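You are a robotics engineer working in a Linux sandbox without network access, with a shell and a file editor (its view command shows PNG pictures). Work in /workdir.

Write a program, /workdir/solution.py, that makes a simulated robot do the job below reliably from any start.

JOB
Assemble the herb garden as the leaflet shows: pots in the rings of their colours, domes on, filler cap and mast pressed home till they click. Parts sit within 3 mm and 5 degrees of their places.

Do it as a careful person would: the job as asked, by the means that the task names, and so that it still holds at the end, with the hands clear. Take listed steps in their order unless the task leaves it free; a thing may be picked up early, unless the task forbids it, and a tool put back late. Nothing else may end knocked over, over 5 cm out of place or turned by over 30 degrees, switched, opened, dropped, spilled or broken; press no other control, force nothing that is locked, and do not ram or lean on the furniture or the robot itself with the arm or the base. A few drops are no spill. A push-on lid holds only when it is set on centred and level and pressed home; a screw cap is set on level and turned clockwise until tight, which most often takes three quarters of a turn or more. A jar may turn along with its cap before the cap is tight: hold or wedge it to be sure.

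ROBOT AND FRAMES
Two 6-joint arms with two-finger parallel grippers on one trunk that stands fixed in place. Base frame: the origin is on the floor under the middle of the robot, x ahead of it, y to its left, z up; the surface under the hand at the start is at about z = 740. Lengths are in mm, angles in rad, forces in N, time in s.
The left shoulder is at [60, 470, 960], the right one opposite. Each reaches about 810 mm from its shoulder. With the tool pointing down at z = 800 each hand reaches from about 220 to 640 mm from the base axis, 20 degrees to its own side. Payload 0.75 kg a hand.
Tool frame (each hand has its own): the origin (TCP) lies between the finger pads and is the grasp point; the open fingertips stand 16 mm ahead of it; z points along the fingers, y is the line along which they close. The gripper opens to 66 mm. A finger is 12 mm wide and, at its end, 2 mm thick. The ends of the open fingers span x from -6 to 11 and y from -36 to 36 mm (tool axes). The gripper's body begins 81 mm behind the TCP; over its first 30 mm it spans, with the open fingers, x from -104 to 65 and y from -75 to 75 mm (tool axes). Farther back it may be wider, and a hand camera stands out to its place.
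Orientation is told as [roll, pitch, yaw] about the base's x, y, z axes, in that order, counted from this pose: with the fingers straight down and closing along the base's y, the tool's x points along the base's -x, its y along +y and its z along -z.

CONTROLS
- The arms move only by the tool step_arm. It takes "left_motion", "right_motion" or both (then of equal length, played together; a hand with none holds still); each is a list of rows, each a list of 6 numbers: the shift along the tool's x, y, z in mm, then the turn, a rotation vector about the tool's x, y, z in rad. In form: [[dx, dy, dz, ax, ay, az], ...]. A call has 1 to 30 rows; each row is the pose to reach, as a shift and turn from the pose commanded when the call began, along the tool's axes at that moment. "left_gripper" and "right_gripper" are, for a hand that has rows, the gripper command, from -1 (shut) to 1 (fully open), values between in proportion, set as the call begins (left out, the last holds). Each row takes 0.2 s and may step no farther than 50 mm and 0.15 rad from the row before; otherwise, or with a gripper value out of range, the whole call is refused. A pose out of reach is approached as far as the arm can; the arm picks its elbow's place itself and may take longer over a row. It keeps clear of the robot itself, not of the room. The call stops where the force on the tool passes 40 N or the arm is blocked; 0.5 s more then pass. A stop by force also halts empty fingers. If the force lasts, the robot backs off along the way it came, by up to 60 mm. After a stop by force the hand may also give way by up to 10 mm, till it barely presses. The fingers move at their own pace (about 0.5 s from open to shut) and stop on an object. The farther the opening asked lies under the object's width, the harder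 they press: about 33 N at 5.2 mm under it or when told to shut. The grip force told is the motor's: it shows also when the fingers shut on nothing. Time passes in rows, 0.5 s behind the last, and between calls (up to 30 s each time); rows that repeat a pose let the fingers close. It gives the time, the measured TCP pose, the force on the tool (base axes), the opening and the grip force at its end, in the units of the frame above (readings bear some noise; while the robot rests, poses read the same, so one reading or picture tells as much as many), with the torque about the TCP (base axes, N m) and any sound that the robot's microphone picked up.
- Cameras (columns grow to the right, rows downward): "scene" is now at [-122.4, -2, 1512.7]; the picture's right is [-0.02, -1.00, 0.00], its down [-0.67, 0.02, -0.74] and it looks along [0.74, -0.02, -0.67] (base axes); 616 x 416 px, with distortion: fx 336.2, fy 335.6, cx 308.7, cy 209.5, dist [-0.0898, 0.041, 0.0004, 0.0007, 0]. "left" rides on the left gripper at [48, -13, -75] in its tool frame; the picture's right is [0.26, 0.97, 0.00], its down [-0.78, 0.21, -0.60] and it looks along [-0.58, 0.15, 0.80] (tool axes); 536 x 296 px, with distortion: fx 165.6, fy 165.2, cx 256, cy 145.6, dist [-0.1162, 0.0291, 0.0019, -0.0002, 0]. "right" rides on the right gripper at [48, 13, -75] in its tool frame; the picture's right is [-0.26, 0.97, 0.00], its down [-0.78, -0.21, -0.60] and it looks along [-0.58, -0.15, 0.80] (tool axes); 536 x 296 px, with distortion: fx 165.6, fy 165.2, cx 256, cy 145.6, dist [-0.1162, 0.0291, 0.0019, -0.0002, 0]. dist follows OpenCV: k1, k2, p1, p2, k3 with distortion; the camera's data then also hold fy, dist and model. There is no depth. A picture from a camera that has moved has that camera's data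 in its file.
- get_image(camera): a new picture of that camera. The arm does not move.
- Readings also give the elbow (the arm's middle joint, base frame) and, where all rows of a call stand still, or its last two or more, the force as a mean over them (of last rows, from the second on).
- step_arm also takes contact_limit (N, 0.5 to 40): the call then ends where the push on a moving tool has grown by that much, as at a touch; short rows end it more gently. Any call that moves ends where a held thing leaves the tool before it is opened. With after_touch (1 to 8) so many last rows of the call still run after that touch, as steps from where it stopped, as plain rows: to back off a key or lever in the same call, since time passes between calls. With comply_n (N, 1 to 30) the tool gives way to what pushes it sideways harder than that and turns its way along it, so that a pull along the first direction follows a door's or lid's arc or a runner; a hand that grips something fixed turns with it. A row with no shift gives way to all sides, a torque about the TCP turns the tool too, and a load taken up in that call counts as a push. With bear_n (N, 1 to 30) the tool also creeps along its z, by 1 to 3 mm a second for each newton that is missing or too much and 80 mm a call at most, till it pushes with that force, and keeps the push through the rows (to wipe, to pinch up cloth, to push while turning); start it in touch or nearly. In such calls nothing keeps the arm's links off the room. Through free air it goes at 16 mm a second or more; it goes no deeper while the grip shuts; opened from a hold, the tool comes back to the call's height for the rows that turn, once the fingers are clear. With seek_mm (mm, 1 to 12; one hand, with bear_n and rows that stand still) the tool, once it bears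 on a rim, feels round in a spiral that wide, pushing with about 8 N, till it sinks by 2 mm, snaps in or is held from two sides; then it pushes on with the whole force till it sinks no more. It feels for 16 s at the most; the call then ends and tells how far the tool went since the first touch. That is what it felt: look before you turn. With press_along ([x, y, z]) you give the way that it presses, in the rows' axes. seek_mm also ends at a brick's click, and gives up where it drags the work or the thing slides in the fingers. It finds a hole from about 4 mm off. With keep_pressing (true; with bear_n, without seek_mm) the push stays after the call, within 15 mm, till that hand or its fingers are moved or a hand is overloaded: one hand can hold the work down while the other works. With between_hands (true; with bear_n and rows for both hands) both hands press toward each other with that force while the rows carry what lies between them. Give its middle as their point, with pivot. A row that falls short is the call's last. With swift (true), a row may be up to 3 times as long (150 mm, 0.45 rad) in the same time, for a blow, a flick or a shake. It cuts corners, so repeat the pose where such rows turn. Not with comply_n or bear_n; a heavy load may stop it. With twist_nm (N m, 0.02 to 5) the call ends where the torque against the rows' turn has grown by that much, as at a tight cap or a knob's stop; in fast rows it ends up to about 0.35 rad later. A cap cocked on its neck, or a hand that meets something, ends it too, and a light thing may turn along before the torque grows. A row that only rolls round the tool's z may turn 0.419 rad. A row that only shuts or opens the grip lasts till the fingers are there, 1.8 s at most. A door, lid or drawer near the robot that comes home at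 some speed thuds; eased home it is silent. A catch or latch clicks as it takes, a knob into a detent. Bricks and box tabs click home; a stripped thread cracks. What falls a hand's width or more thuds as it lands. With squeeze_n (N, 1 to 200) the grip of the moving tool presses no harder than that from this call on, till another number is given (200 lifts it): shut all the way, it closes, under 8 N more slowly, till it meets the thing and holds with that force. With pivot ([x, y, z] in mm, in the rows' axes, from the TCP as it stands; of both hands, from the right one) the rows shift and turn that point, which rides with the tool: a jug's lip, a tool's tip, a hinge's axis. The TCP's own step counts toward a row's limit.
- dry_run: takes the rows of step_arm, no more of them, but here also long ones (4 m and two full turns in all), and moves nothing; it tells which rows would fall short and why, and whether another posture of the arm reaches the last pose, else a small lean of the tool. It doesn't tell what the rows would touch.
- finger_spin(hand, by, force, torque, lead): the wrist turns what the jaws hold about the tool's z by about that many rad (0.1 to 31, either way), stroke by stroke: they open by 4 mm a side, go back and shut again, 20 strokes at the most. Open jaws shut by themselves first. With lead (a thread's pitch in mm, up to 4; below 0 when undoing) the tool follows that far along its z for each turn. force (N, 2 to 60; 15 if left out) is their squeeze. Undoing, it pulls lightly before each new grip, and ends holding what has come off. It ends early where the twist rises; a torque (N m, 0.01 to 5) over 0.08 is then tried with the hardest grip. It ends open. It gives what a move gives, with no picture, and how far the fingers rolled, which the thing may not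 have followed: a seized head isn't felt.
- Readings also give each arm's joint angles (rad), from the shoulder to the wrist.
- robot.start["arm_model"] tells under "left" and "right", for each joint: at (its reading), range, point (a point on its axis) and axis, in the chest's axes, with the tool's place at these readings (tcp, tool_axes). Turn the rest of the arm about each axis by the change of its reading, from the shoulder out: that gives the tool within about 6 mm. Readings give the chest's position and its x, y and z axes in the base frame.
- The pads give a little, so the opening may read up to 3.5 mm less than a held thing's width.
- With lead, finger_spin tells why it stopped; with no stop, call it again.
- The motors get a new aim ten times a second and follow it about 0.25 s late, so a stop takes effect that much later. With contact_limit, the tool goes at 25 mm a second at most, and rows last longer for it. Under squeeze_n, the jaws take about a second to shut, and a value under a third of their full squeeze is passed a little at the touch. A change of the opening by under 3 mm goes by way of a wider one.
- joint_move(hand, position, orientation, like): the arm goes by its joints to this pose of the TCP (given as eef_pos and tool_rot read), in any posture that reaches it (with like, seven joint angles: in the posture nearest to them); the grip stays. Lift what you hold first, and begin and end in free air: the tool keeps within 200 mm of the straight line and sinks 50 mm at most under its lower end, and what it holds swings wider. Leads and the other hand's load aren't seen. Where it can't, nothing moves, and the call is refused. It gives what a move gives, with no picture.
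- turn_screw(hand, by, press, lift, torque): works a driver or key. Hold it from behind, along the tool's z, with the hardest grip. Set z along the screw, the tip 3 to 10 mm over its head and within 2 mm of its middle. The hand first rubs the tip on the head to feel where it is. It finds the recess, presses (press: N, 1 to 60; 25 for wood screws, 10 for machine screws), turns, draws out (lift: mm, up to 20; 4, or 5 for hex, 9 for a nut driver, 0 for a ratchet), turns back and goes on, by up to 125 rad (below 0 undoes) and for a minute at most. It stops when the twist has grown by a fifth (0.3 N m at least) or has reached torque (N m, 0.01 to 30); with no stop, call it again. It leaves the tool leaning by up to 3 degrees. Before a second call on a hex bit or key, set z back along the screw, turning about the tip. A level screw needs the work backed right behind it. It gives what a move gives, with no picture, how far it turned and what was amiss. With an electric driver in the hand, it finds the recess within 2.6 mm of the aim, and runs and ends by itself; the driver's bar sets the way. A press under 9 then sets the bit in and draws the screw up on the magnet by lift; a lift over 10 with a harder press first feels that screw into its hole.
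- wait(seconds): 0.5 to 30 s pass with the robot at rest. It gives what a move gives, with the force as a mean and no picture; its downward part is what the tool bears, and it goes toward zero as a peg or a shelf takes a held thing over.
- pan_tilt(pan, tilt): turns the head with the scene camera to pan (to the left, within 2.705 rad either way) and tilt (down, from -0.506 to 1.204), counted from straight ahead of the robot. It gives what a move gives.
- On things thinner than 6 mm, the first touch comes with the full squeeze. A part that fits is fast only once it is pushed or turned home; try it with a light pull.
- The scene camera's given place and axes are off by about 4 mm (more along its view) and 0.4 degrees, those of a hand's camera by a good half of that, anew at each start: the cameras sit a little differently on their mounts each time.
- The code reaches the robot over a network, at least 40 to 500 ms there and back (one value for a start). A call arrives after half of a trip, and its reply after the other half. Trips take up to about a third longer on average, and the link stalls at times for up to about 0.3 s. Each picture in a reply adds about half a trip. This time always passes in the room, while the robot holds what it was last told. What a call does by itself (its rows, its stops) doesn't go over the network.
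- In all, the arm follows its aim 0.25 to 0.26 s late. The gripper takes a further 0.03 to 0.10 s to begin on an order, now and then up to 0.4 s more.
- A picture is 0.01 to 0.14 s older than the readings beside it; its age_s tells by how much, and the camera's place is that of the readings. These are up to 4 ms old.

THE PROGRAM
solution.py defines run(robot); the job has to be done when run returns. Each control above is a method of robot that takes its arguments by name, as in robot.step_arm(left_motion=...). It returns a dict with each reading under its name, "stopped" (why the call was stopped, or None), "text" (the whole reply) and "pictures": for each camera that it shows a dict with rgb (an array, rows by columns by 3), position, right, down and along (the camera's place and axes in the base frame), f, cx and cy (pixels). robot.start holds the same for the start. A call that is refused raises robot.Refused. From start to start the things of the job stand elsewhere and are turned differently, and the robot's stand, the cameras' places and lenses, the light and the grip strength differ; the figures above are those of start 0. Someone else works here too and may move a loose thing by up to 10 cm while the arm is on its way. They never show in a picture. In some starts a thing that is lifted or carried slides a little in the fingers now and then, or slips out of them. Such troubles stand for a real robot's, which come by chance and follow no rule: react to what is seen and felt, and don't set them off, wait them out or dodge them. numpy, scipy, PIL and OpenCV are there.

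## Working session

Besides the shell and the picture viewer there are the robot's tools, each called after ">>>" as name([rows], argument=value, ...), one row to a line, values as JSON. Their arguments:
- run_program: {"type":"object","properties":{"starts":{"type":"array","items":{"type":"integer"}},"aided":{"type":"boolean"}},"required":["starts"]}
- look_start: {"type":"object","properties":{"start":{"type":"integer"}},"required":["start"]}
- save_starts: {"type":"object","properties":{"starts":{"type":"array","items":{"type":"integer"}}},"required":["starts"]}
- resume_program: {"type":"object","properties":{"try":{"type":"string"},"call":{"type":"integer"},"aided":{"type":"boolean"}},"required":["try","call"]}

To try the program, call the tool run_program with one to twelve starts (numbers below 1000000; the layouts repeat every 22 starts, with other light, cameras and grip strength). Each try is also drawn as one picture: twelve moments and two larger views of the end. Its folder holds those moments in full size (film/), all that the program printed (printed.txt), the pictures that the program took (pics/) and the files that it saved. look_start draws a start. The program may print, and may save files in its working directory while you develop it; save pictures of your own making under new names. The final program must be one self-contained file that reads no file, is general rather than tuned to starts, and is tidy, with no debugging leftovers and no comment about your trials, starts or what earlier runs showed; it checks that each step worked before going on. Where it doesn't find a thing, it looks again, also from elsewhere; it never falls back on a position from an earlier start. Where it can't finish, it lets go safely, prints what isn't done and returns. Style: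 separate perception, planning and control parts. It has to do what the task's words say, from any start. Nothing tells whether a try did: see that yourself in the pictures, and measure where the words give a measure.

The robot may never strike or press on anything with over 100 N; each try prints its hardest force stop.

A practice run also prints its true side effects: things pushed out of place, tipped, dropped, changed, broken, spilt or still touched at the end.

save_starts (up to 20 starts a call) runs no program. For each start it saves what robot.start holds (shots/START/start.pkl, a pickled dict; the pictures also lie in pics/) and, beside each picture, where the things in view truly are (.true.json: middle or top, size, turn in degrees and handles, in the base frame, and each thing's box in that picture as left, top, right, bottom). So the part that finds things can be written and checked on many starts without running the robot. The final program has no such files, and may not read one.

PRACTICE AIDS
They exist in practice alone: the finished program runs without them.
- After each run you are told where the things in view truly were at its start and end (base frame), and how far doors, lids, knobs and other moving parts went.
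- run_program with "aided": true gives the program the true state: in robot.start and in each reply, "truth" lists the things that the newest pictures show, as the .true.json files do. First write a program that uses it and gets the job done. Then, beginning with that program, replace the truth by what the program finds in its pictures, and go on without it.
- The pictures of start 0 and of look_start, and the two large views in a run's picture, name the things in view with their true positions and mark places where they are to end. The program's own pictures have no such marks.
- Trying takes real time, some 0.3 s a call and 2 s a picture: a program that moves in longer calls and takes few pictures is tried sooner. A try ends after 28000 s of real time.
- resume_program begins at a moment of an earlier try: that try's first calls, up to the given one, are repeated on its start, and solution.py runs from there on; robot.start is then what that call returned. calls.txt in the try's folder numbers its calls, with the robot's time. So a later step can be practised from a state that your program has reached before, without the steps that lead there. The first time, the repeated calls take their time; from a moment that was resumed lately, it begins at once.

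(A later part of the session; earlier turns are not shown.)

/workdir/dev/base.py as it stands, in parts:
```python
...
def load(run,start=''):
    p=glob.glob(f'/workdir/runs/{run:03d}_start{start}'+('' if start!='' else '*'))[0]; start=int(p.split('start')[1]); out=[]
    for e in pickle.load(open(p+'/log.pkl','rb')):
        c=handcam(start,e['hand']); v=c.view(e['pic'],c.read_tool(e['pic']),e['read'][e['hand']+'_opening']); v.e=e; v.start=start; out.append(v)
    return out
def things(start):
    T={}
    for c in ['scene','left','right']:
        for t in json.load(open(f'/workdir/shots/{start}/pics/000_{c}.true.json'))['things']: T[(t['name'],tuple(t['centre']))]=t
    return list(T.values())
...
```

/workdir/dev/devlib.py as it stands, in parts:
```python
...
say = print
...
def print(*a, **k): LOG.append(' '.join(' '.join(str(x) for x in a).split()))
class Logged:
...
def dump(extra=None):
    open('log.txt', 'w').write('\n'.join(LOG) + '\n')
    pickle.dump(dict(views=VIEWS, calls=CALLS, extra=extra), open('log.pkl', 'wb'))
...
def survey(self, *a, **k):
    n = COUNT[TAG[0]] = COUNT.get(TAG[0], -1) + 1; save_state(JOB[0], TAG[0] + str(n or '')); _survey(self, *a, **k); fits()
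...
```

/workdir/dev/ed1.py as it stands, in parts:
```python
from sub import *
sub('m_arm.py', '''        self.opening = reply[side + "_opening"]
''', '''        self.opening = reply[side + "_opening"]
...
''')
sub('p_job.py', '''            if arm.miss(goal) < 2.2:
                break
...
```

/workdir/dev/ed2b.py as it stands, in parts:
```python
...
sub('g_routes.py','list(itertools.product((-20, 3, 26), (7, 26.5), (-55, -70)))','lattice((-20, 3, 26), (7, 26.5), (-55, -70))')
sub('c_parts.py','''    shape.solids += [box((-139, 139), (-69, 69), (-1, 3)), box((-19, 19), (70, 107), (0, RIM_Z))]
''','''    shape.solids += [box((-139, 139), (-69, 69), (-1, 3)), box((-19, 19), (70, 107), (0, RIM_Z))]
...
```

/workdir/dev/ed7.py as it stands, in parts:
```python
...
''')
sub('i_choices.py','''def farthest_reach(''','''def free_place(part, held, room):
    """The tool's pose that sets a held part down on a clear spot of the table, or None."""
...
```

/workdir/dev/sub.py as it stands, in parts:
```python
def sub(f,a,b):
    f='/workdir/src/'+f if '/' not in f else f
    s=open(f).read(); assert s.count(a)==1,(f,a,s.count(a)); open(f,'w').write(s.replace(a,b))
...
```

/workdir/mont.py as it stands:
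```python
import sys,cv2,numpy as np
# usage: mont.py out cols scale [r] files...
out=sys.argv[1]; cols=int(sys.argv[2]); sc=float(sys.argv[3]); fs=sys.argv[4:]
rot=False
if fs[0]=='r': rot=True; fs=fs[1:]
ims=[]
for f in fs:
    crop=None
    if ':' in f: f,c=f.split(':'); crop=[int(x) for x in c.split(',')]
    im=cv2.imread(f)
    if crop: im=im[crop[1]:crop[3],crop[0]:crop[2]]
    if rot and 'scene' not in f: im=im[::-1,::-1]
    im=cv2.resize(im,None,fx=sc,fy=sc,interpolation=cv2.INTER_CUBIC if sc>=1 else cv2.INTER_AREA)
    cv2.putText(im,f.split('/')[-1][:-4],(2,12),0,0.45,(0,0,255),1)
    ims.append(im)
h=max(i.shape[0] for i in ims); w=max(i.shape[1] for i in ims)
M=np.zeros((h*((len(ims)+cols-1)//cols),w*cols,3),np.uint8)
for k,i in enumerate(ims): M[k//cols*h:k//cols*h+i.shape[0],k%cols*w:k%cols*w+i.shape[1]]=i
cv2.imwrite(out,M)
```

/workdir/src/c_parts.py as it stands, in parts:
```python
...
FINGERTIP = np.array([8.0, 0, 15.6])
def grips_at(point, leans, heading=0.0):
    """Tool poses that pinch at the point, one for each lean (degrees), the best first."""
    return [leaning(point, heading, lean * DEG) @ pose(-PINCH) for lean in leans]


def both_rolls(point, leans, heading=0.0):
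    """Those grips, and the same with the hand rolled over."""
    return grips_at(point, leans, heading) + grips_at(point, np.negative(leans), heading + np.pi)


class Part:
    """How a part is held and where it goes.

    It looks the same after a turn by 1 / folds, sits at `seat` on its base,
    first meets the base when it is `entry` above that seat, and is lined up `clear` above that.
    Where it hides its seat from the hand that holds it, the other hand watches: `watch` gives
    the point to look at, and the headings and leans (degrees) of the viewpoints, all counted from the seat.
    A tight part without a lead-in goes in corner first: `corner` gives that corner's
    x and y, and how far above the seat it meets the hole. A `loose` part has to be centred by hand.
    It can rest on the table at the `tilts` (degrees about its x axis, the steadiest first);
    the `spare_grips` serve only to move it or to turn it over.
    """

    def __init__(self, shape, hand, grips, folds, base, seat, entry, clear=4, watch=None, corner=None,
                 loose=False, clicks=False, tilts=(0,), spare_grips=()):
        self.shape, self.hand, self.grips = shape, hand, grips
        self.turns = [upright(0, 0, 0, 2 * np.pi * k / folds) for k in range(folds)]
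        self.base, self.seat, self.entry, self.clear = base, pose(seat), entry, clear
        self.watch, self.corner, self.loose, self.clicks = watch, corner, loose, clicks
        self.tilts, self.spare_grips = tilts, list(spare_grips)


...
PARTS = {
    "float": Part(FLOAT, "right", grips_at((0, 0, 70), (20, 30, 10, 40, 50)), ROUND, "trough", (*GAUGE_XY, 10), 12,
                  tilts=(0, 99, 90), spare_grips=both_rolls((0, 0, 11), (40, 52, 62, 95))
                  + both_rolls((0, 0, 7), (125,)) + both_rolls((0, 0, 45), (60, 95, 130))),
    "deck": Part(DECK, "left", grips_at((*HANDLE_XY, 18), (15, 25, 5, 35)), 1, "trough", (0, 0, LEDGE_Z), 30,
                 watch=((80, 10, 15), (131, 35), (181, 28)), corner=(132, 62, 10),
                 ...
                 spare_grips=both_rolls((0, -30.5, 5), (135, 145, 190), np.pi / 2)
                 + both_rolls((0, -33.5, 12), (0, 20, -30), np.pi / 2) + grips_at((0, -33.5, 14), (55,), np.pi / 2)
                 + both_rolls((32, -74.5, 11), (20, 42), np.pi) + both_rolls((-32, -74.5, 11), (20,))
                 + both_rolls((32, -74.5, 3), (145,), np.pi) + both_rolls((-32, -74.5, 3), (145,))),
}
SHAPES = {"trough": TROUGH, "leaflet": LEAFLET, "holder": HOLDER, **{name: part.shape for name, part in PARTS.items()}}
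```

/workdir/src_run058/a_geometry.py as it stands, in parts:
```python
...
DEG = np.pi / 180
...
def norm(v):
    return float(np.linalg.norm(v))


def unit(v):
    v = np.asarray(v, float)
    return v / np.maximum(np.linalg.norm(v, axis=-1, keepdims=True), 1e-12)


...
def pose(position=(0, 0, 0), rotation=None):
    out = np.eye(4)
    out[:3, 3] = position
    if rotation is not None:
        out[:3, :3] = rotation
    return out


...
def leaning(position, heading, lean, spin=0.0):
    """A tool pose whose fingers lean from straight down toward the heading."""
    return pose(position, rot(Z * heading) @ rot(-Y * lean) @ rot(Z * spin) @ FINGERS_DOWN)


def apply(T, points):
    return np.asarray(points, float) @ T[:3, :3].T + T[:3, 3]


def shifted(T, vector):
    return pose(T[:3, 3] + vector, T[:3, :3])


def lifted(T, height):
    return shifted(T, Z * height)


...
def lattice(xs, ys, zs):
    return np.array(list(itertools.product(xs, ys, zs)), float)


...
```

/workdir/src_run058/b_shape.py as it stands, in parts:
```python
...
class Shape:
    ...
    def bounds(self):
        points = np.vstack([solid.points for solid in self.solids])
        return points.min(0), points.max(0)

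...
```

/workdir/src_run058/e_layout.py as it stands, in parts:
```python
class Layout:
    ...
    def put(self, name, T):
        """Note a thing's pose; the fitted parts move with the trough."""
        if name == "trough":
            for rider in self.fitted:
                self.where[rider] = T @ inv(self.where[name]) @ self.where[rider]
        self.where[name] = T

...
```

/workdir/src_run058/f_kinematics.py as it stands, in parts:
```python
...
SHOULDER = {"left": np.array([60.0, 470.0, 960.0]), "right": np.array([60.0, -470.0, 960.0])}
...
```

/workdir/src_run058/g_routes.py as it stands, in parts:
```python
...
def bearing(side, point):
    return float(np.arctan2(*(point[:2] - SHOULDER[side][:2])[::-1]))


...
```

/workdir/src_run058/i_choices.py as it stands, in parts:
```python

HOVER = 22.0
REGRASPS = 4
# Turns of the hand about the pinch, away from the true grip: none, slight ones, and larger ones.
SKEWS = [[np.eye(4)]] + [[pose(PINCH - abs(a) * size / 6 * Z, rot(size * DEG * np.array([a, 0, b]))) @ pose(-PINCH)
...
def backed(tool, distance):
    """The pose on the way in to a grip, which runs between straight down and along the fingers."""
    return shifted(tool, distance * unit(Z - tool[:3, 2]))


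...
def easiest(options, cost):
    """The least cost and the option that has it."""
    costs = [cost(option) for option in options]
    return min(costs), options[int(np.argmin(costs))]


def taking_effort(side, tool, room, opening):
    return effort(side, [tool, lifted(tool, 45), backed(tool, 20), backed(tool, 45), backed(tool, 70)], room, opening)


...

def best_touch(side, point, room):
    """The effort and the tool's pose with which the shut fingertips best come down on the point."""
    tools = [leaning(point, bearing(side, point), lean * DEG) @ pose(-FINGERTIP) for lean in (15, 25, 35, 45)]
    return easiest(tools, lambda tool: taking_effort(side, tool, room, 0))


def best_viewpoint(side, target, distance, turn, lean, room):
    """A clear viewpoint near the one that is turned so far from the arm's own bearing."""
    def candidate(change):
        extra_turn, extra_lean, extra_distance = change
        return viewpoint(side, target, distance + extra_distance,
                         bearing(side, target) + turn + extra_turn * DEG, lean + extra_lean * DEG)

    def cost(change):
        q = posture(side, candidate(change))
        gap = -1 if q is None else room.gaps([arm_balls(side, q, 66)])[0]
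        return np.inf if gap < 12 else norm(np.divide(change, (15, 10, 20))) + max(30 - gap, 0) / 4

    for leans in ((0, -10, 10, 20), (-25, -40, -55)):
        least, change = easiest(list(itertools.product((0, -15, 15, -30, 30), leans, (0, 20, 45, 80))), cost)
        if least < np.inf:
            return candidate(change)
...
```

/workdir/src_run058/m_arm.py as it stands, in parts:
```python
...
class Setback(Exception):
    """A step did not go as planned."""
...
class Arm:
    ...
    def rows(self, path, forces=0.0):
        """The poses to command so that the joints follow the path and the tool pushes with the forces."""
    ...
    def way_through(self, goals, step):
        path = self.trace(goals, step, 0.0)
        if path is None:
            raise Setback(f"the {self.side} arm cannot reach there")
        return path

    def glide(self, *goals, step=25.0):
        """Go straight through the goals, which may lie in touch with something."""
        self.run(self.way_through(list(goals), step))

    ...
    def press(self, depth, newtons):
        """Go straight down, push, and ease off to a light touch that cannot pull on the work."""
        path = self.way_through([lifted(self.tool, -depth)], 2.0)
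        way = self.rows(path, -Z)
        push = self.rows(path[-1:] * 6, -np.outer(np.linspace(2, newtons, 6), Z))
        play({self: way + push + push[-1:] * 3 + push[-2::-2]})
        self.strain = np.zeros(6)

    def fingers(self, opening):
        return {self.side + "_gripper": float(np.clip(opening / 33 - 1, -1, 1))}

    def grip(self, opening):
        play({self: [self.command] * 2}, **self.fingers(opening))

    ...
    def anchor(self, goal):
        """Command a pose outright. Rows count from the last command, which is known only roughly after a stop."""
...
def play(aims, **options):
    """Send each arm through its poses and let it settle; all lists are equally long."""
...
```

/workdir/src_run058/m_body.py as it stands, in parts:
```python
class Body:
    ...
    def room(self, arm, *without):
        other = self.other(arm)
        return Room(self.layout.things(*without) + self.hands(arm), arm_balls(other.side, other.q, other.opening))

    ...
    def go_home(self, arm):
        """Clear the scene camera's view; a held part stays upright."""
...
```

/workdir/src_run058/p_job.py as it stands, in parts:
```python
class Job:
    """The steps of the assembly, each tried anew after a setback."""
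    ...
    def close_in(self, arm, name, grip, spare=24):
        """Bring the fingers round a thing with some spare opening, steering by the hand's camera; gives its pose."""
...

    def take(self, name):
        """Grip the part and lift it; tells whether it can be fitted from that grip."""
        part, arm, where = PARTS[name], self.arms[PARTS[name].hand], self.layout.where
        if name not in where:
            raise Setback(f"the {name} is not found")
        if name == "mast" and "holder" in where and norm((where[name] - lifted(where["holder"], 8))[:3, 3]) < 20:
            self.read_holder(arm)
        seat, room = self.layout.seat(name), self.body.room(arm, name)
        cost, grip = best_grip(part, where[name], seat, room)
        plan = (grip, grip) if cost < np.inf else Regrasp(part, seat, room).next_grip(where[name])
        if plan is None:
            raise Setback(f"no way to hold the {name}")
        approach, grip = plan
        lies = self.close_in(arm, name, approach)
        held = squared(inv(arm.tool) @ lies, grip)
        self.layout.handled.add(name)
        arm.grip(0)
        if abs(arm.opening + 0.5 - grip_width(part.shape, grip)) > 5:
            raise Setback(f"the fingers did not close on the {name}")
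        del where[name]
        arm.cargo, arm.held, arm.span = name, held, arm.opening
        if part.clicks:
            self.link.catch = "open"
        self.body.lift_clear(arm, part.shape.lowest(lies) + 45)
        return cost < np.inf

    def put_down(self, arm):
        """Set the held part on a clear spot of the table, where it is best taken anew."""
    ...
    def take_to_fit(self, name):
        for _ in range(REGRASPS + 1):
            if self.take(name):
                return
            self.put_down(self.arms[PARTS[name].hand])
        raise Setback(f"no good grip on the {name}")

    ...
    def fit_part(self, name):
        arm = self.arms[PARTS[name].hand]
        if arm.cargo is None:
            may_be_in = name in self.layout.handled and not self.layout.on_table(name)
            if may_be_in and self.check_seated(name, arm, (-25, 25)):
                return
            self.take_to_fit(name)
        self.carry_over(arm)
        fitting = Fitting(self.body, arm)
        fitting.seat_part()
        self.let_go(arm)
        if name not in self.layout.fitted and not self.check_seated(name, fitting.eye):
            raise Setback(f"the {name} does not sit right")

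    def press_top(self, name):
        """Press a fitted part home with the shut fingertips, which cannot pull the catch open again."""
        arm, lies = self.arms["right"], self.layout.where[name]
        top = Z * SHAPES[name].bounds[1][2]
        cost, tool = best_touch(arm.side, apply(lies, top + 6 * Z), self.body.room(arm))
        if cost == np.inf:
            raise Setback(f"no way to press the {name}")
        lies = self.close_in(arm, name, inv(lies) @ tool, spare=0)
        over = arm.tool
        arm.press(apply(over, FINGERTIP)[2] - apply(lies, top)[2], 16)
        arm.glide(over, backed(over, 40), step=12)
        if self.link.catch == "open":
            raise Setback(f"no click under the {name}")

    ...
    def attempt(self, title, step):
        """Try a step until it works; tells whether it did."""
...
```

View /workdir/runs/058_start543/film.png

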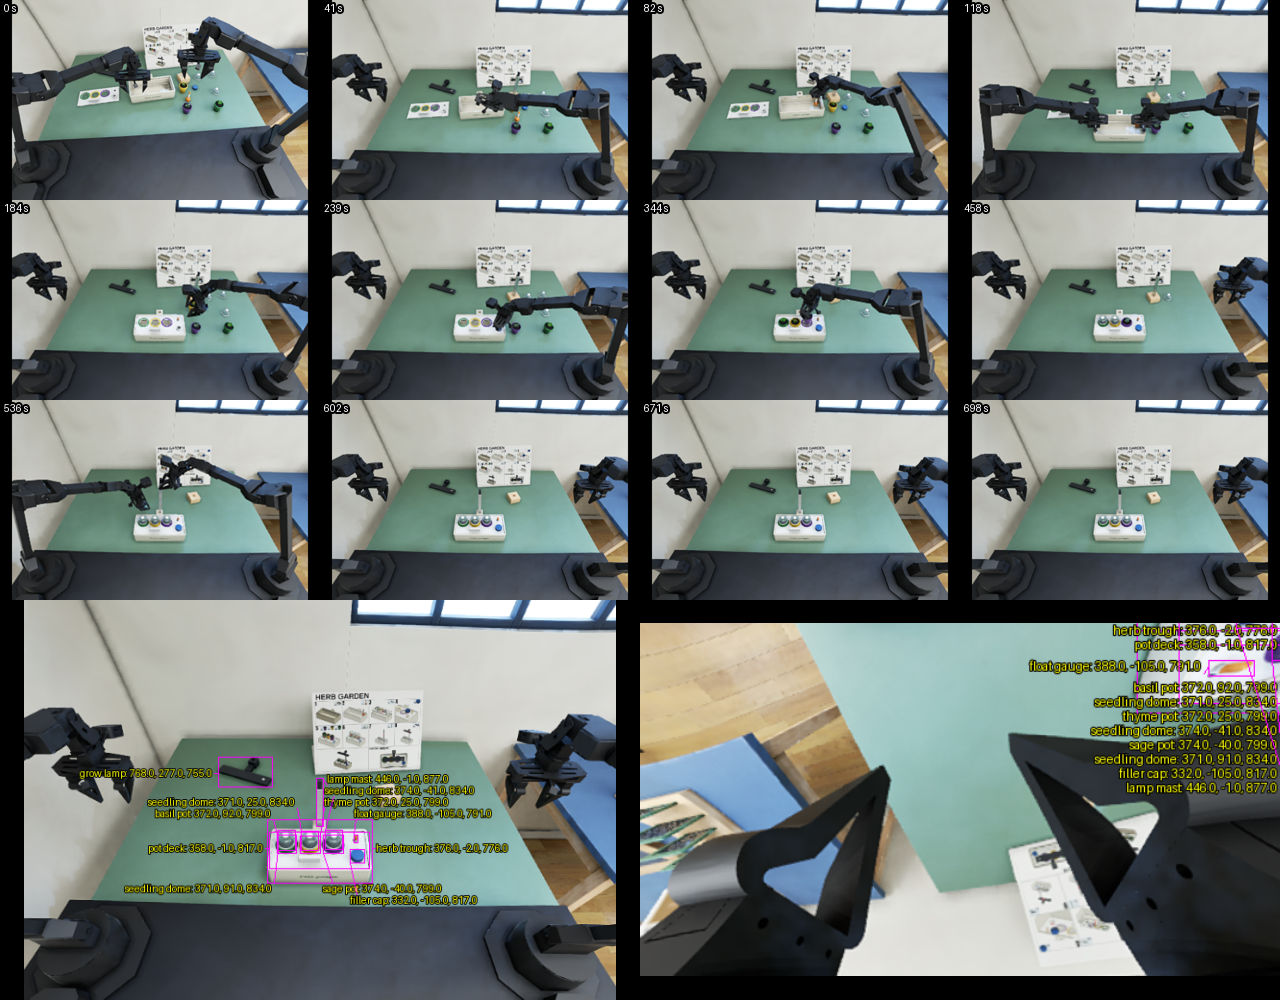

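```bash
cd /workdir; P=runs/058_start543/pics; python mont.py m.png 2 1.3 r $P/464_left.png $P/466_left.png $P/468_left.png $P/470_left.png; for i in 464 466 468 470; do python -c "
import json;d=json.load(open('$P/${i}_left.json'));print(d['position'],d['along'])"; done; cat src/b_shape.py
```

```text
[647.2, 287.0, 830.5] [0.9936, 0.11, -0.0234]
[659.9, 275.8, 787.4] [0.9929, 0.1147, -0.0307]
[672.2, 272.8, 775.2] [0.9941, 0.1073, -0.0172]
[678.4, 271.1, 774.9] [0.9937, 0.1102, -0.0203]


# ======================================================================
# Part models
# ======================================================================

# Weights on log(red, green, blue): the value drops when one leaves a face of that colour.
TINT = {
    "bright": (1.0, 1.0, 1.0),
    "dark": (-0.7, -0.7, -0.7),
    "rim": (3.0, -1.0, 1.0),
    "pale": (5.0, -4.0, 0.0),
    "green": (-2.0, 2.5, -1.2),
    "yellow": (1.0, 0.7, -1.7),
    "purple": (1.0, -2.4, 1.2),
    "blue": (-1.5, 0.0, 1.5),
    "orange": (2.0, -0.8, -1.2),
    "any": (0.0, 0.0, 0.0),
}


class Shape:
    """The edges that a camera can see on a part, and the solids that make it up.

    The part's origin is the middle of its foot, with z up.
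    """

    def __init__(self, spacing):
        self.spacing = spacing
        self.edges = []
        self.creases = []
        self.flanks = []
        self.bands = []
        self.solids = []
        self.marks = []

    def _add(self, points, tangents, outward, tint, weight):
        points, tangents, outward, tint = np.broadcast_arrays(
            points, tangents, outward, np.array(TINT[tint]))
        return np.c_[points, tangents, outward, tint, np.full(len(points), weight)]

    def _segment(self, a, b, outward, tint, weight):
        a, b = np.array(a, float), np.array(b, float)
        count = max(3, int(norm(b - a) / self.spacing))
        points = a + (b - a) * (np.arange(count)[:, None] + 0.5) / count
        return self._add(points, unit(b - a), outward, tint, weight)

    def line(self, a, b, outward, tint, weight=1.0):
        """The border of a face with that tint; outward points away from the face."""
        self.edges.append(self._segment(a, b, outward, tint, weight))

    def rectangle(self, xs, ys, z, tint, side=1, corner=1.0, weight=1.0):
        """A level rectangle with the tinted face inside (side 1) or outside (side -1)."""
        for x, y, sign in zip(xs, ys, (-side, side)):
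            self.line((x, ys[0] + corner, z), (x, ys[1] - corner, z), sign * X, tint, weight)
            self.line((xs[0] + corner, y, z), (xs[1] - corner, y, z), sign * Y, tint, weight)

    def block(self, xs, ys, zs, tint, rounding=0.0, weight=1.0, ridged=False):
        """A solid box. Unless it is ridged, its faces look alike and only its outline shows."""
        limits = np.array([xs, ys, zs]) + np.array([rounding, -rounding])
        for along, i, j in itertools.product(range(3), (0, 1), (0, 1)):
            first, second = (along + 1) % 3, (along + 2) % 3
            ends = limits.T.copy()
            ends[:, first], ends[:, second] = limits[first, i], limits[second, j]
            faces = np.eye(3)[[first, second]] * [[2 * i - 1], [2 * j - 1]]
            self.creases.append((self._segment(*ends, faces.sum(0), tint, weight), faces, rounding, ridged))
        self.solids.append(box(*limits + 0.7 * np.array([-rounding, rounding])))

    def _spokes(self, radius):
        turns = np.linspace(0, 2 * np.pi, max(16, int(2 * np.pi * radius / self.spacing)), endpoint=False)
        return np.c_[np.cos(turns), np.sin(turns), 0 * turns]

    def circle(self, radius, z, tint, side=1, centre=(0, 0), weight=1.0):
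        radial = self._spokes(radius)
        self.edges.append(self._add(radial * radius + (*centre, z), np.cross(Z, radial),
                                    side * radial, tint, weight))

    def flank(self, low, high, tint):
        """The two outlines of a cone about the z axis between two (radius, height) pairs."""
        self.flanks.append((low, high, tint))

    def band(self, corners, tint):
        """The two outlines of a ring about the z axis whose section has those (radius, height) corners."""
        radial = self._spokes(corners[0][0])
        self.bands.append((np.stack([radial * r + Z * z for r, z in corners], 1), np.cross(Z, radial), tint))

    def mark(self, colour, weight, *points):
        """Points at which a picture shows that colour; with a weight below zero, where it does not."""
        self.marks.append((colour, weight, np.vstack(points).astype(float)))

    def seen_from(self, eye):
        """Rows of point, tangent, outward direction, tint and weight, and which are in sight."""
        rows = list(self.edges)
        for edge, faces, rounding, ridged in self.creases:
            facing = unit(faces @ (eye - edge[0, :3]))
            if facing.prod() < 0 or (ridged and facing.min() > 0.17):
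                rows.append(np.c_[edge[:, :3] + rounding * unit(np.abs(facing[::-1]) @ faces), edge[:, 3:]])
        for (r0, z0), (r1, z1), tint in self.flanks:
            radius_at_eye = r0 + (r1 - r0) * (eye[2] - z0) / (z1 - z0)
            spread = np.arccos(np.clip(radius_at_eye / max(norm(eye[:2]), 1e-6), -1, 1))
            for sign in (-1, 1):
                angle = np.arctan2(eye[1], eye[0]) + sign * spread
                radial = np.array([np.cos(angle), np.sin(angle), 0])
                rows.append(self._segment(radial * r0 + Z * z0, radial * r1 + Z * z1,
                                          radial, tint, float(0.05 < spread < np.pi - 0.05)))
        for corners, tangents, tint in self.bands:
            across = unit(np.cross(tangents, corners[:, 0] - eye))
            for outward in (across, -across):
                outmost = np.einsum("nkj,nj->nk", corners, outward).argmax(1)
                rows.append(self._add(corners[np.arange(len(corners)), outmost], tangents, outward, tint, 1.0))
        rows = np.vstack(rows)
        return rows, ~self.hides(rows[:, :3], eye, -0.4) & (rows[:, 12] > 0)

    def hull_points(self):
        """Points on the solids, close enough together to test for contact."""
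        points = [solid.points for solid in self.solids]
        for solid in self.solids:
            points += [np.linspace(a, b, int(norm(b - a) / 15) + 2)
                       for a, b in itertools.combinations(solid.points, 2)
                       if len(solid.points) == 8 and np.count_nonzero(a - b) == 1]
        return np.unique(np.vstack(points), axis=0)

    @cached_property
    def bounds(self):
        points = np.vstack([solid.points for solid in self.solids])
        return points.min(0), points.max(0)

    def lowest(self, T):
        return min(apply(T, solid.points)[:, 2].min() for solid in self.solids)

    def middle(self, T):
        return apply(T, np.mean(self.bounds, axis=0))

    def resting(self, tilt):
        """The pose in which the shape rests on the table at the origin, tipped about its x axis (degrees)."""
        T = pose(rotation=rot(X * tilt * DEG))
        return shifted(T, (0, -self.middle(T)[1], TABLE_Z - self.lowest(T)) if tilt else TABLE_Z * Z)

    def width_at(self, point, direction):
        """How thick the shape is along a line through the point."""
        steps = np.arange(-40, 40, 0.5)
        line = point + np.outer(steps, direction)
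        return 0.5 * np.any([solid.distance(line) < 0 for solid in self.solids], axis=0).sum()

    def hides(self, points, eye, grow):
        hidden = np.zeros(len(points), bool)
        for solid in self.solids:
            hidden |= solid.hides(points, eye, grow)
        return hidden
```

View /workdir/m.png

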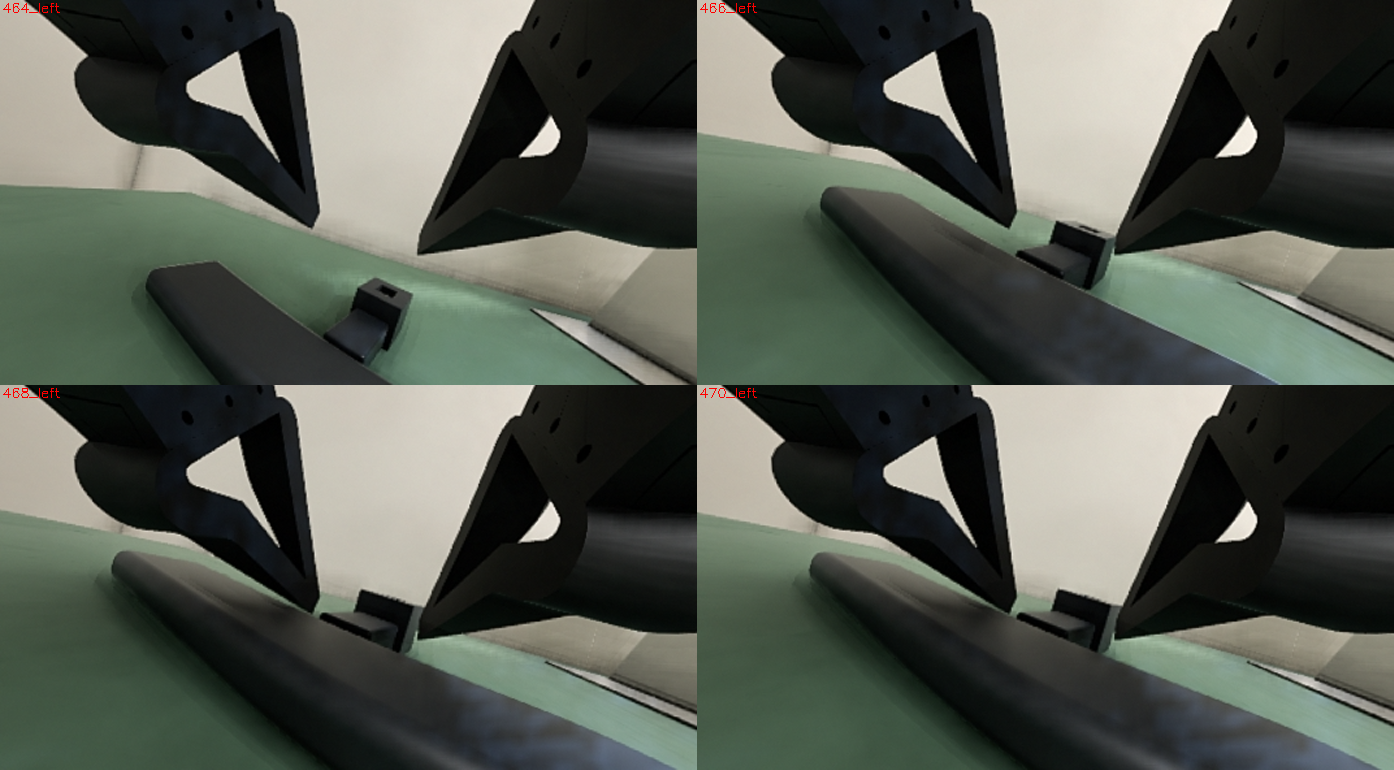

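```bash
cd /workdir; cd dev; cat sub.py; cat e_slip.py; cat > edit_drag.py <<'EOF'
from sub import sub
sub('m_arm.py', '''    def fingers(self, opening):''', '''    def drag(self, depth, pull, newtons):
        """Go straight down, and bear on the work along the level pull."""
        down = lifted(self.tool, -depth)
        way, path = self.way_through([down], 4.0), self.way_through([down, shifted(down, pull)], 4.0)
        play({self: self.rows(way, -Z) + self.rows(way[-1:] * 4 + path[len(way):], -newtons * Z)})
        self.run(path[-1:] * 2)

    def fingers(self, opening):''')
sub('i_choices.py', '''def best_touch(side, point, room):
    """The effort and the tool's pose with which the shut fingertips best come down on the point."""
    tools = [leaning(point, bearing(side, point), lean * DEG) @ pose(-FINGERTIP) for lean in (15, 25, 35, 45)]
    return easiest(tools, lambda tool: taking_effort(side, tool, room, 0))
''', '''def best_touch(side, point, room):
    """The effort and the tool's pose from which the shut fingertips best come down on the point."""
    tools = [leaning(point + TOUCH_GAP * Z, bearing(side, point), lean * DEG) @ pose(-FINGERTIP)
             for lean in (15, 25, 35, 45, 56)]
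    return easiest(tools, lambda tool: taking_effort(side, tool, room, 0))


def best_drag(part, lies, room):
    """The tool's pose over the spot by which a part that lies far out is best drawn nearer, or None."""
    middle = part.shape.middle(lies)
    outward = (middle - SHOULDER[part.hand]) * (1, 1, 0)
    if not part.flats or norm(outward) < 600 or abs(lies[2, 2]) < 0.95:
        return None
    spots = max((apply(lies, flat) for flat in part.flats), key=lambda points: points[:, 2].mean())

    def cost(spot):
        return best_touch(part.hand, spot, room)[0] + (np.cross(unit(outward), spot - middle)[2] / 15) ** 2

    least, spot = easiest(spots, cost)
    return best_touch(part.hand, spot, room)[1] if least < np.inf else None
''')
sub('i_choices.py', '''HOVER = 22.0
''', '''HOVER = 22.0
TOUCH_GAP = 6.0
''')
sub('c_parts.py', '''    the `spare_grips` serve only to move it or to turn it over.
''', '''    the `spare_grips` serve only to move it or to turn it over.
    `flats` holds, for each of its flat sides, the spots where a fingertip can draw it over the table.
''')
sub('c_parts.py', '''tilts=(0,), spare_grips=()):''', '''tilts=(0,), spare_grips=(), flats=()):''')
sub('c_parts.py', '''        self.tilts, self.spare_grips = tilts, list(spare_grips)''', '''        self.tilts, self.spare_grips, self.flats = tilts, list(spare_grips), flats''')
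sub('c_parts.py', '''                 + both_rolls((0, -33.5, 12), (0, 20, -30), np.pi / 2) + grips_at((0, -33.5, 14), (55,), np.pi / 2)
''', '''                 + both_rolls((0, -33.5, 12), (0, 20, -30), np.pi / 2)
''')
sub('c_parts.py', '''+ both_rolls((-32, -74.5, 3), (145,))),
''', '''+ both_rolls((-32, -74.5, 3), (145,)),
                 flats=(lattice(np.linspace(-90, 60, 11), (-74.5,), (16.2,)),
                        np.vstack([lattice(np.linspace(-90, 90, 13), (-74.5,), (0,)), (0, -16, 0)]))),
''')
sub('p_job.py', '''    def take(self, name):
        """Grip the part and lift it; tells whether it can be fitted from that grip."""
''', '''    def close_in_over(self, arm, name, tool):
        """Bring the shut fingertips to that pose over a spot of a thing; gives how far above the spot they are."""
        over = inv(self.layout.where[name]) @ tool
        lies = self.close_in(arm, name, over, spare=0)
        return apply(arm.tool, FINGERTIP)[2] - apply(lies @ over, FINGERTIP)[2] + TOUCH_GAP

    def draw_near(self, arm, name, tool):
        """Draw a flat part toward the arm under the fingertips, and see where it has got to."""
        depth = self.close_in_over(arm, name, tool)
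        arm.drag(depth, 110 * unit((SHOULDER[arm.side] - arm.tool[:3, 3]) * (1, 1, 0)), 5)
        arm.glide(lifted(arm.tool, 20), backed(arm.tool, 60), step=8)
        self.layout.put(name, shifted(self.layout.where[name], (arm.tool - tool)[:3, 3] * (1, 1, 0)))
        self.body.go_home(arm)
        self.body.survey((name,))

    def take(self, name):
        """Grip the part and lift it, or draw it nearer first; tells whether it can be fitted as it is held."""
''')
sub('p_job.py', '''        plan = (grip, grip) if cost''', '''        if cost == np.inf and (tool := best_drag(part, where[name], self.body.room(arm))) is not None:
            self.draw_near(arm, name, tool)
            return False
        plan = (grip, grip) if cost''')
sub('p_job.py', '''        for _ in range(REGRASPS + 1):
            if self.take(name):
                return
            self.put_down(self.arms[PARTS[name].hand])
''', '''        arm = self.arms[PARTS[name].hand]
        for _ in range(REGRASPS + 1):
            if self.take(name):
                return
            if arm.cargo:
                self.put_down(arm)
''')
sub('p_job.py', '''        arm, lies = self.arms["right"], self.layout.where[name]
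        top = Z * SHAPES[name].bounds[1][2]
        cost, tool = best_touch(arm.side, apply(lies, top + 6 * Z), self.body.room(arm))
        if cost == np.inf:
            raise Setback(f"no way to press the {name}")
        lies = self.close_in(arm, name, inv(lies) @ tool, spare=0)
        over = arm.tool
        arm.press(apply(over, FINGERTIP)[2] - apply(lies, top)[2], 16)
''', '''        arm, top = self.arms["right"], apply(self.layout.where[name], Z * SHAPES[name].bounds[1][2])
        cost, tool = best_touch(arm.side, top, self.body.room(arm))
        if cost == np.inf:
            raise Setback(f"no way to press the {name}")
        depth = self.close_in_over(arm, name, tool)
        over = arm.tool
        arm.press(depth, 16)
''')
EOF
python edit_drag.py
cat > e_drag.py <<'EOF'


def run(robot):
    robot = Logged(robot); job = Job(robot)
    try:
        for arm in job.arms.values(): arm.anchor(arm.home)
        job.attempt("calibration", job.body.calibrate)
        arm, where = job.arms['left'], job.layout.where
        def tr():
            t = [t for t in robot.get_image(camera='scene')['truth'] if t['name'] == 'grow lamp']
            return [(x['centre'], x['yaw'], x['tilt']) for x in t]
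        for k in range(2):
            tool = best_drag(PARTS['lamp'], where['lamp'], job.body.room(arm))
            say('before', tr(), None if tool is None else (apply(inv(where['lamp']) @ tool, FINGERTIP), np.arccos(-tool[2, 2]) / DEG))
            if tool is None: break
            job.draw_near(arm, 'lamp', tool)
        say('after', tr())
    except Exception: say(traceback.format_exc()[-600:])
    dump()
EOF
echo "RESUME = None" > cfg.py; ./build.sh devlib.py cfg.py e_drag.py
python - <<'EOF'
from base import *
for s in range(22):
    try:
        t=[t for t in things(s) if t['name']=='grow lamp'][0]; d=[t for t in things(s) if t['name']=='pot deck'][0]
        print(s,t['centre'],t['yaw'],round(norm((np.array(t['centre'])-SHOULDER['left'])[:2])),'deck',d['centre'],d['yaw'],round(norm((np.array(d['centre'])-SHOULDER['left'])[:2])))
    except Exception as e: print(s,e)
EOF
```

```text
def sub(f,a,b):
    f='/workdir/src/'+f if '/' not in f else f
    s=open(f).read(); assert s.count(a)==1,(f,a,s.count(a)); open(f,'w').write(s.replace(a,b))
def between(f,a,b,new):
    """replace from the start of a up to (not including) b; b=None: to the end"""
    f='/workdir/src/'+f if '/' not in f else f
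    s=open(f).read(); assert s.count(a)==1,(f,a,s.count(a)); i=s.index(a); j=len(s) if b is None else s.index(b,i+1); open(f,'w').write(s[:i]+new+s[j:])
_carry = Job.carry_over
DROPPED = set(); RNG = [None]
CHANCE = {'float': .5, 'deck': .2, 'cap': .6, 'green pot': .3, 'yellow pot': .3, 'purple pot': .3, 'green dome': .4, 'yellow dome': .4, 'purple dome': .4, 'mast': .7, 'lamp': .7}
def carry_over(self, arm):
    name = arm.cargo
    if RNG[0] is None:
        RNG[0] = np.random.default_rng(int(self.link.start['left_eef_pos'][0] * 10) + int(self.link.start['pictures']['scene']['rgb'].sum())); FORCE[0] = RNG[0].uniform() < 0.35
    if name not in DROPPED:
        DROPPED.add(name); u, f, r = RNG[0].uniform(), RNG[0].uniform(0.05, 0.45), RNG[0].normal(size=3)
        if u < CHANCE[name]:
            part, seat = PARTS[name], self.layout.seat(name)
            held = arm.held @ inv(best_turn(part, seat, arm.held, self.body.room(arm))[1])
            goal = drawn_in(arm.side, lifted(seat, part.entry + HOVER + 25) @ inv(held), REACH - 10)
            path = route(arm.side, arm.q, goal, self.body.room(arm), arm.opening, apply(arm.held, part.shape.hull_points()))
            if path:
                n = max(1, int(len(path) * f)); arm.run(path[:n])
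                try: arm.glide(nudged(arm.tool, np.r_[0, 0, 0, r * 0.15]))
                except Setback: pass
                arm.grip(66); arm.grip(0); self.body.scene()
                print('DROPPED', name, 'from', arm.tool[:3, 3], _truth(self, name))
                raise Setback('drop')
    return _carry(self, arm)
Job.carry_over = carry_over
def recover(self, regrip):
    print('SETBACK', fits(), '' if sys.exc_info()[0] is Setback else traceback.format_exc()[-600:]); _recover(self, regrip)
Job.recover = recover
def assemble(self):
    for arm in self.arms.values(): arm.anchor(arm.home)
    bad = []
    for title, step in self.steps():
        if 'dome' in title and title.replace('dome', 'pot') in bad: continue
        name = title.replace('pressing ', '')
        if name in bad or name in PARTS and PARTS[name].base in bad: continue
        if not self.attempt(title, step):
            bad.append(title)
            if title == 'calibration': break
    print('failed:', bad)
Job.assemble = assemble
FORCE = [False]; FORCED = set()
_ng = Regrasp.next_grip
def next_grip(self, lies):
    force = FORCE[0] and id(self.part) not in FORCED; FORCED.add(id(self.part))
    if force: SKEWS.reverse()
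    r = _ng(self, lies)
    if force: SKEWS.reverse()
    if r: print('REGRIP', 'forced' * force, 'skew', rotvec((inv(r[1]) @ r[0])[:3, :3]) / DEG, 'at', apply(r[1], PINCH), 'lean in part %.0f' % (np.arccos(-r[1][2, 2]) / DEG))
    return r
Regrasp.next_grip = next_grip
2601 solution.py
0 [619.0, 284.0, 755.0] -72.0 589 deck [441.0, 296.0, 755.0] -93.0 419
1 [574.0, 283.0, 755.0] -84.0 547 deck [418.0, 308.0, 755.0] -95.0 393
2 [696.0, 271.0, 755.0] -59.0 666 deck [471.0, 287.0, 755.0] -86.0 450
3 [629.0, 341.0, 755.0] -100.0 583 deck [396.0, 311.0, 755.0] -101.0 372
4 [665.0, 276.0, 755.0] -104.0 635 deck [455.0, 285.0, 755.0] -65.0 436
5 [711.0, 262.0, 755.0] -111.0 683 deck [492.0, 305.0, 755.0] -99.0 462
6 [612.0, 315.0, 755.0] -96.0 573 deck [405.0, 277.0, 755.0] -57.0 395
7 [652.0, 341.0, 755.0] -108.0 606 deck [394.0, 297.0, 755.0] -73.0 376
8 [681.0, 274.0, 755.0] -60.0 651 deck [447.0, 306.0, 755.0] -110.0 420
9 [645.0, 270.0, 755.0] -91.0 618 deck [425.0, 319.0, 755.0] -71.0 395
10 [645.0, 340.0, 755.0] -88.0 599 deck [477.0, 318.0, 755.0] -89.0 444
11 [646.0, 287.0, 755.0] -84.0 614 deck [429.0, 320.0, 755.0] -101.0 398
12 [637.0, 299.0, 755.0] -82.0 602 deck [440.0, 310.0, 755.0] -88.0 412
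13 [628.0, 347.0, 755.0] -72.0 581 deck [443.0, 314.0, 755.0] -83.0 414
14 [737.0, 289.0, 755.0] -58.0 701 deck [539.0, 337.0, 755.0] -93.0 497
15 [758.0, 276.0, 755.0] -111.0 724 deck [516.0, 340.0, 755.0] -84.0 474
16 [652.0, 304.0, 755.0] -81.0 615 deck [479.0, 327.0, 755.0] -98.0 443
17 [671.0, 281.0, 755.0] -100.0 640 deck [467.0, 296.0, 755.0] -93.0 443
18 [686.0, 322.0, 755.0] -98.0 643 deck [484.0, 295.0, 755.0] -107.0 459
19 [556.0, 322.0, 755.0] -94.0 518 deck [394.0, 291.0, 755.0] -87.0 379
20 [604.0, 264.0, 755.0] -82.0 582 deck [430.0, 308.0, 755.0] -85.0 404
21 [658.0, 328.0, 755.0] -102.0 615 deck [478.0, 298.0, 755.0] -100.0 452
```

>>> run_program(starts=[543,14,5,433], aided=true)

```text
start 543: the program ran to its end; ended at 68 s after 32 calls; force stops 0; side effects: none; picture: runs/059_start543/film.png
truly, at the start (base frame, mm): herb trough middle [540.0, -7.0, 776.0], turned -84.0 degrees; float gauge middle [443.0, -237.0, 781.0], turned -130.0 degrees; pot deck middle [516.0, 340.0, 755.0], turned -84.0 degrees; basil pot middle [357.0, -402.0, 777.0], turned -99.0 degrees; seedling dome middle [493.0, -436.0, 761.0], turned -114.0 degrees; thyme pot middle [522.0, -215.0, 777.0], turned -79.0 degrees; seedling dome middle [636.0, -348.0, 761.0], turned -54.0 degrees; sage pot middle [356.0, -209.0, 777.0], turned -109.0 degrees; seedling dome middle [660.0, -463.0, 761.0], turned -93.0 degrees; grow lamp middle [758.0, 276.0, 755.0], turned -111.0 degrees; filler cap middle [542.0, -306.0, 748.0], turned -87.0 degrees; lamp mast middle [628.0, -238.0, 863.0], turned -74.0 degrees
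truly, at the end (base frame, mm): herb trough middle [540.0, -7.0, 776.0], turned -84.0 degrees; float gauge middle [443.0, -237.0, 781.0], turned -130.0 degrees; pot deck middle [516.0, 340.0, 755.0], turned -84.0 degrees; basil pot middle [357.0, -402.0, 777.0], turned -99.0 degrees; seedling dome middle [493.0, -436.0, 761.0], turned -114.0 degrees; thyme pot middle [522.0, -215.0, 777.0], turned -79.0 degrees; seedling dome middle [636.0, -348.0, 761.0], turned -54.0 degrees; sage pot middle [356.0, -209.0, 777.0], turned -109.0 degrees; seedling dome middle [660.0, -463.0, 761.0], turned -93.0 degrees; grow lamp middle [773.0, 201.0, 755.0], turned -106.0 degrees; filler cap middle [542.0, -306.0, 748.0], turned -87.0 degrees; lamp mast middle [628.0, -238.0, 863.0], turned -74.0 degrees
before [([758.0, 276.0, 755.0], -111.0, 0)] (array([  0. , -74.5,  22.2]), np.float64(45.0))
Traceback (most recent call last):
  File "solution.py", line 2598, in run
    job.draw_near(arm, 'lamp', tool)
    ~~~~~~~~~~~~~^^^^^^^^^^^^^^^^^^^
  File "solution.py", line 2200, in draw_near
    depth = self.close_in_over(arm, name, tool)
  File "solution.py", line 2195, in close_in_over
    lies = self.close_in(arm, name, over, spare=0)
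  File "solution.py", line 2491, in new
    r = old(self, *a, **k); fn(self, r, *a, **k); return r
  File "solution.py", line 2174, in close_in
    raise Setback(f"the {name} is not where it was")
<run_path>.Setback: the lamp is not where it was

start 14: the program ran to its end; ended at 115 s after 54 calls; force stops 0; side effects: none; picture: runs/059_start14/film.png
truly, at the start (base frame, mm): herb trough middle [542.0, -12.0, 776.0], turned -101.0 degrees; float gauge middle [425.0, -214.0, 781.0], turned -66.0 degrees; pot deck middle [539.0, 337.0, 755.0], turned -93.0 degrees; basil pot middle [386.0, -418.0, 777.0], turned -68.0 degrees; seedling dome middle [491.0, -440.0, 761.0], turned -91.0 degrees; thyme pot middle [541.0, -230.0, 777.0], turned -78.0 degrees; seedling dome middle [645.0, -335.0, 761.0], turned -81.0 degrees; sage pot middle [343.0, -225.0, 777.0], turned -71.0 degrees; seedling dome middle [636.0, -404.0, 761.0], turned -92.0 degrees; grow lamp middle [737.0, 289.0, 755.0], turned -58.0 degrees; filler cap middle [464.0, -292.0, 748.0], turned -83.0 degrees; lamp mast middle [628.0, -253.0, 863.0], turned -85.0 degrees; mast holder middle [628.0, -253.0, 760.0], turned -85.0 degrees
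truly, at the end (base frame, mm): herb trough middle [542.0, -12.0, 776.0], turned -101.0 degrees; float gauge middle [425.0, -214.0, 781.0], turned -66.0 degrees; pot deck middle [450.0, 347.0, 755.0], turned -90.0 degrees; basil pot middle [386.0, -418.0, 777.0], turned -68.0 degrees; seedling dome middle [491.0, -440.0, 761.0], turned -91.0 degrees; thyme pot middle [541.0, -230.0, 777.0], turned -78.0 degrees; seedling dome middle [645.0, -335.0, 761.0], turned -81.0 degrees; sage pot middle [343.0, -225.0, 777.0], turned -71.0 degrees; seedling dome middle [636.0, -404.0, 761.0], turned -92.0 degrees; grow lamp middle [567.0, 312.0, 755.0], turned -90.0 degrees; filler cap middle [464.0, -292.0, 748.0], turned -83.0 degrees; lamp mast middle [628.0, -253.0, 863.0], turned -85.0 degrees; mast holder middle [628.0, -253.0, 760.0], turned -85.0 degrees
before [([737.0, 289.0, 755.0], -58.0, 0)] (array([-30. , -74.5,  22.2]), np.float64(35.0))
before [([634.0, 294.0, 755.0], -85.0, 0)] (array([-15. , -74.5,  22.2]), np.float64(14.999999999999995))
after [([567.0, 312.0, 755.0], -90.0, 0)]

start 5: the program ran to its end; ended at 88 s after 42 calls; force stops 0; side effects: none; picture: runs/059_start5/film.png
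truly, at the start (base frame, mm): herb trough middle [530.0, -39.0, 776.0], turned -80.0 degrees; float gauge middle [360.0, -109.0, 781.0], turned -99.0 degrees; pot deck middle [492.0, 305.0, 755.0], turned -99.0 degrees; basil pot middle [348.0, -302.0, 777.0], turned -55.0 degrees; seedling dome middle [474.0, -476.0, 761.0], turned -77.0 degrees; thyme pot middle [544.0, -243.0, 777.0], turned -75.0 degrees; seedling dome middle [611.0, -352.0, 761.0], turned -78.0 degrees; sage pot middle [339.0, -210.0, 777.0], turned -106.0 degrees; seedling dome middle [640.0, -457.0, 761.0], turned -75.0 degrees; grow lamp middle [711.0, 262.0, 755.0], turned -111.0 degrees; filler cap middle [454.0, -379.0, 748.0], turned -55.0 degrees; lamp mast middle [648.0, -251.0, 863.0], turned -95.0 degrees; mast holder middle [648.0, -251.0, 760.0], turned -95.0 degrees
truly, at the end (base frame, mm): herb trough middle [530.0, -39.0, 776.0], turned -80.0 degrees; float gauge middle [360.0, -109.0, 781.0], turned -99.0 degrees; pot deck middle [490.0, 305.0, 755.0], turned -101.0 degrees; basil pot middle [348.0, -302.0, 777.0], turned -55.0 degrees; seedling dome middle [474.0, -476.0, 761.0], turned -77.0 degrees; thyme pot middle [544.0, -243.0, 777.0], turned -75.0 degrees; seedling dome middle [611.0, -352.0, 761.0], turned -78.0 degrees; sage pot middle [339.0, -210.0, 777.0], turned -106.0 degrees; seedling dome middle [640.0, -457.0, 761.0], turned -75.0 degrees; grow lamp middle [611.0, 301.0, 755.0], turned -102.0 degrees; filler cap middle [454.0, -379.0, 748.0], turned -55.0 degrees; lamp mast middle [648.0, -251.0, 863.0], turned -95.0 degrees
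before [([711.0, 262.0, 755.0], -111.0, 0)] (array([ -0. , -74.5,  22.2]), np.float64(35.0))
before [([611.0, 301.0, 755.0], -102.0, 0)] None
after [([611.0, 301.0, 755.0], -102.0, 0)]

start 433: the program ran to its end; ended at 73 s after 32 calls; force stops 0; side effects: none; picture: runs/059_start433/film.png
truly, at the start (base frame, mm): herb trough middle [540.0, -7.0, 776.0], turned -84.0 degrees; float gauge middle [443.0, -237.0, 781.0], turned -130.0 degrees; pot deck middle [516.0, 340.0, 755.0], turned -84.0 degrees; basil pot middle [357.0, -402.0, 777.0], turned -99.0 degrees; seedling dome middle [493.0, -436.0, 761.0], turned -114.0 degrees; thyme pot middle [522.0, -215.0, 777.0], turned -79.0 degrees; seedling dome middle [636.0, -348.0, 761.0], turned -54.0 degrees; sage pot middle [356.0, -209.0, 777.0], turned -109.0 degrees; seedling dome middle [660.0, -463.0, 761.0], turned -93.0 degrees; grow lamp middle [758.0, 276.0, 755.0], turned -111.0 degrees; filler cap middle [542.0, -306.0, 748.0], turned -87.0 degrees; lamp mast middle [628.0, -238.0, 863.0], turned -74.0 degrees; mast holder middle [628.0, -238.0, 760.0], turned -74.0 degrees
truly, at the end (base frame, mm): herb trough middle [540.0, -7.0, 776.0], turned -84.0 degrees; float gauge middle [443.0, -237.0, 781.0], turned -130.0 degrees; pot deck middle [516.0, 340.0, 755.0], turned -84.0 degrees; basil pot middle [357.0, -402.0, 777.0], turned -99.0 degrees; seedling dome middle [493.0, -436.0, 761.0], turned -114.0 degrees; thyme pot middle [522.0, -215.0, 777.0], turned -79.0 degrees; seedling dome middle [636.0, -348.0, 761.0], turned -54.0 degrees; sage pot middle [356.0, -209.0, 777.0], turned -109.0 degrees; seedling dome middle [660.0, -463.0, 761.0], turned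 -93.0 degrees; grow lamp middle [823.0, 347.0, 755.0], turned -116.0 degrees; filler cap middle [542.0, -306.0, 748.0], turned -87.0 degrees; lamp mast middle [628.0, -238.0, 863.0], turned -74.0 degrees
before [([758.0, 276.0, 755.0], -111.0, 0)] (array([  0. , -74.5,  22.2]), np.float64(45.0))
Traceback (most recent call last):
  File "solution.py", line 2598, in run
    job.draw_near(arm, 'lamp', tool)
    ~~~~~~~~~~~~~^^^^^^^^^^^^^^^^^^^
  File "solution.py", line 2200, in draw_near
    depth = self.close_in_over(arm, name, tool)
  File "solution.py", line 2195, in close_in_over
    lies = self.close_in(arm, name, over, spare=0)
  File "solution.py", line 2491, in new
    r = old(self, *a, **k); fn(self, r, *a, **k); return r
  File "solution.py", line 2174, in close_in
    raise Setback(f"the {name} is not where it was")
<run_path>.Setback: the lamp is not where it was
```

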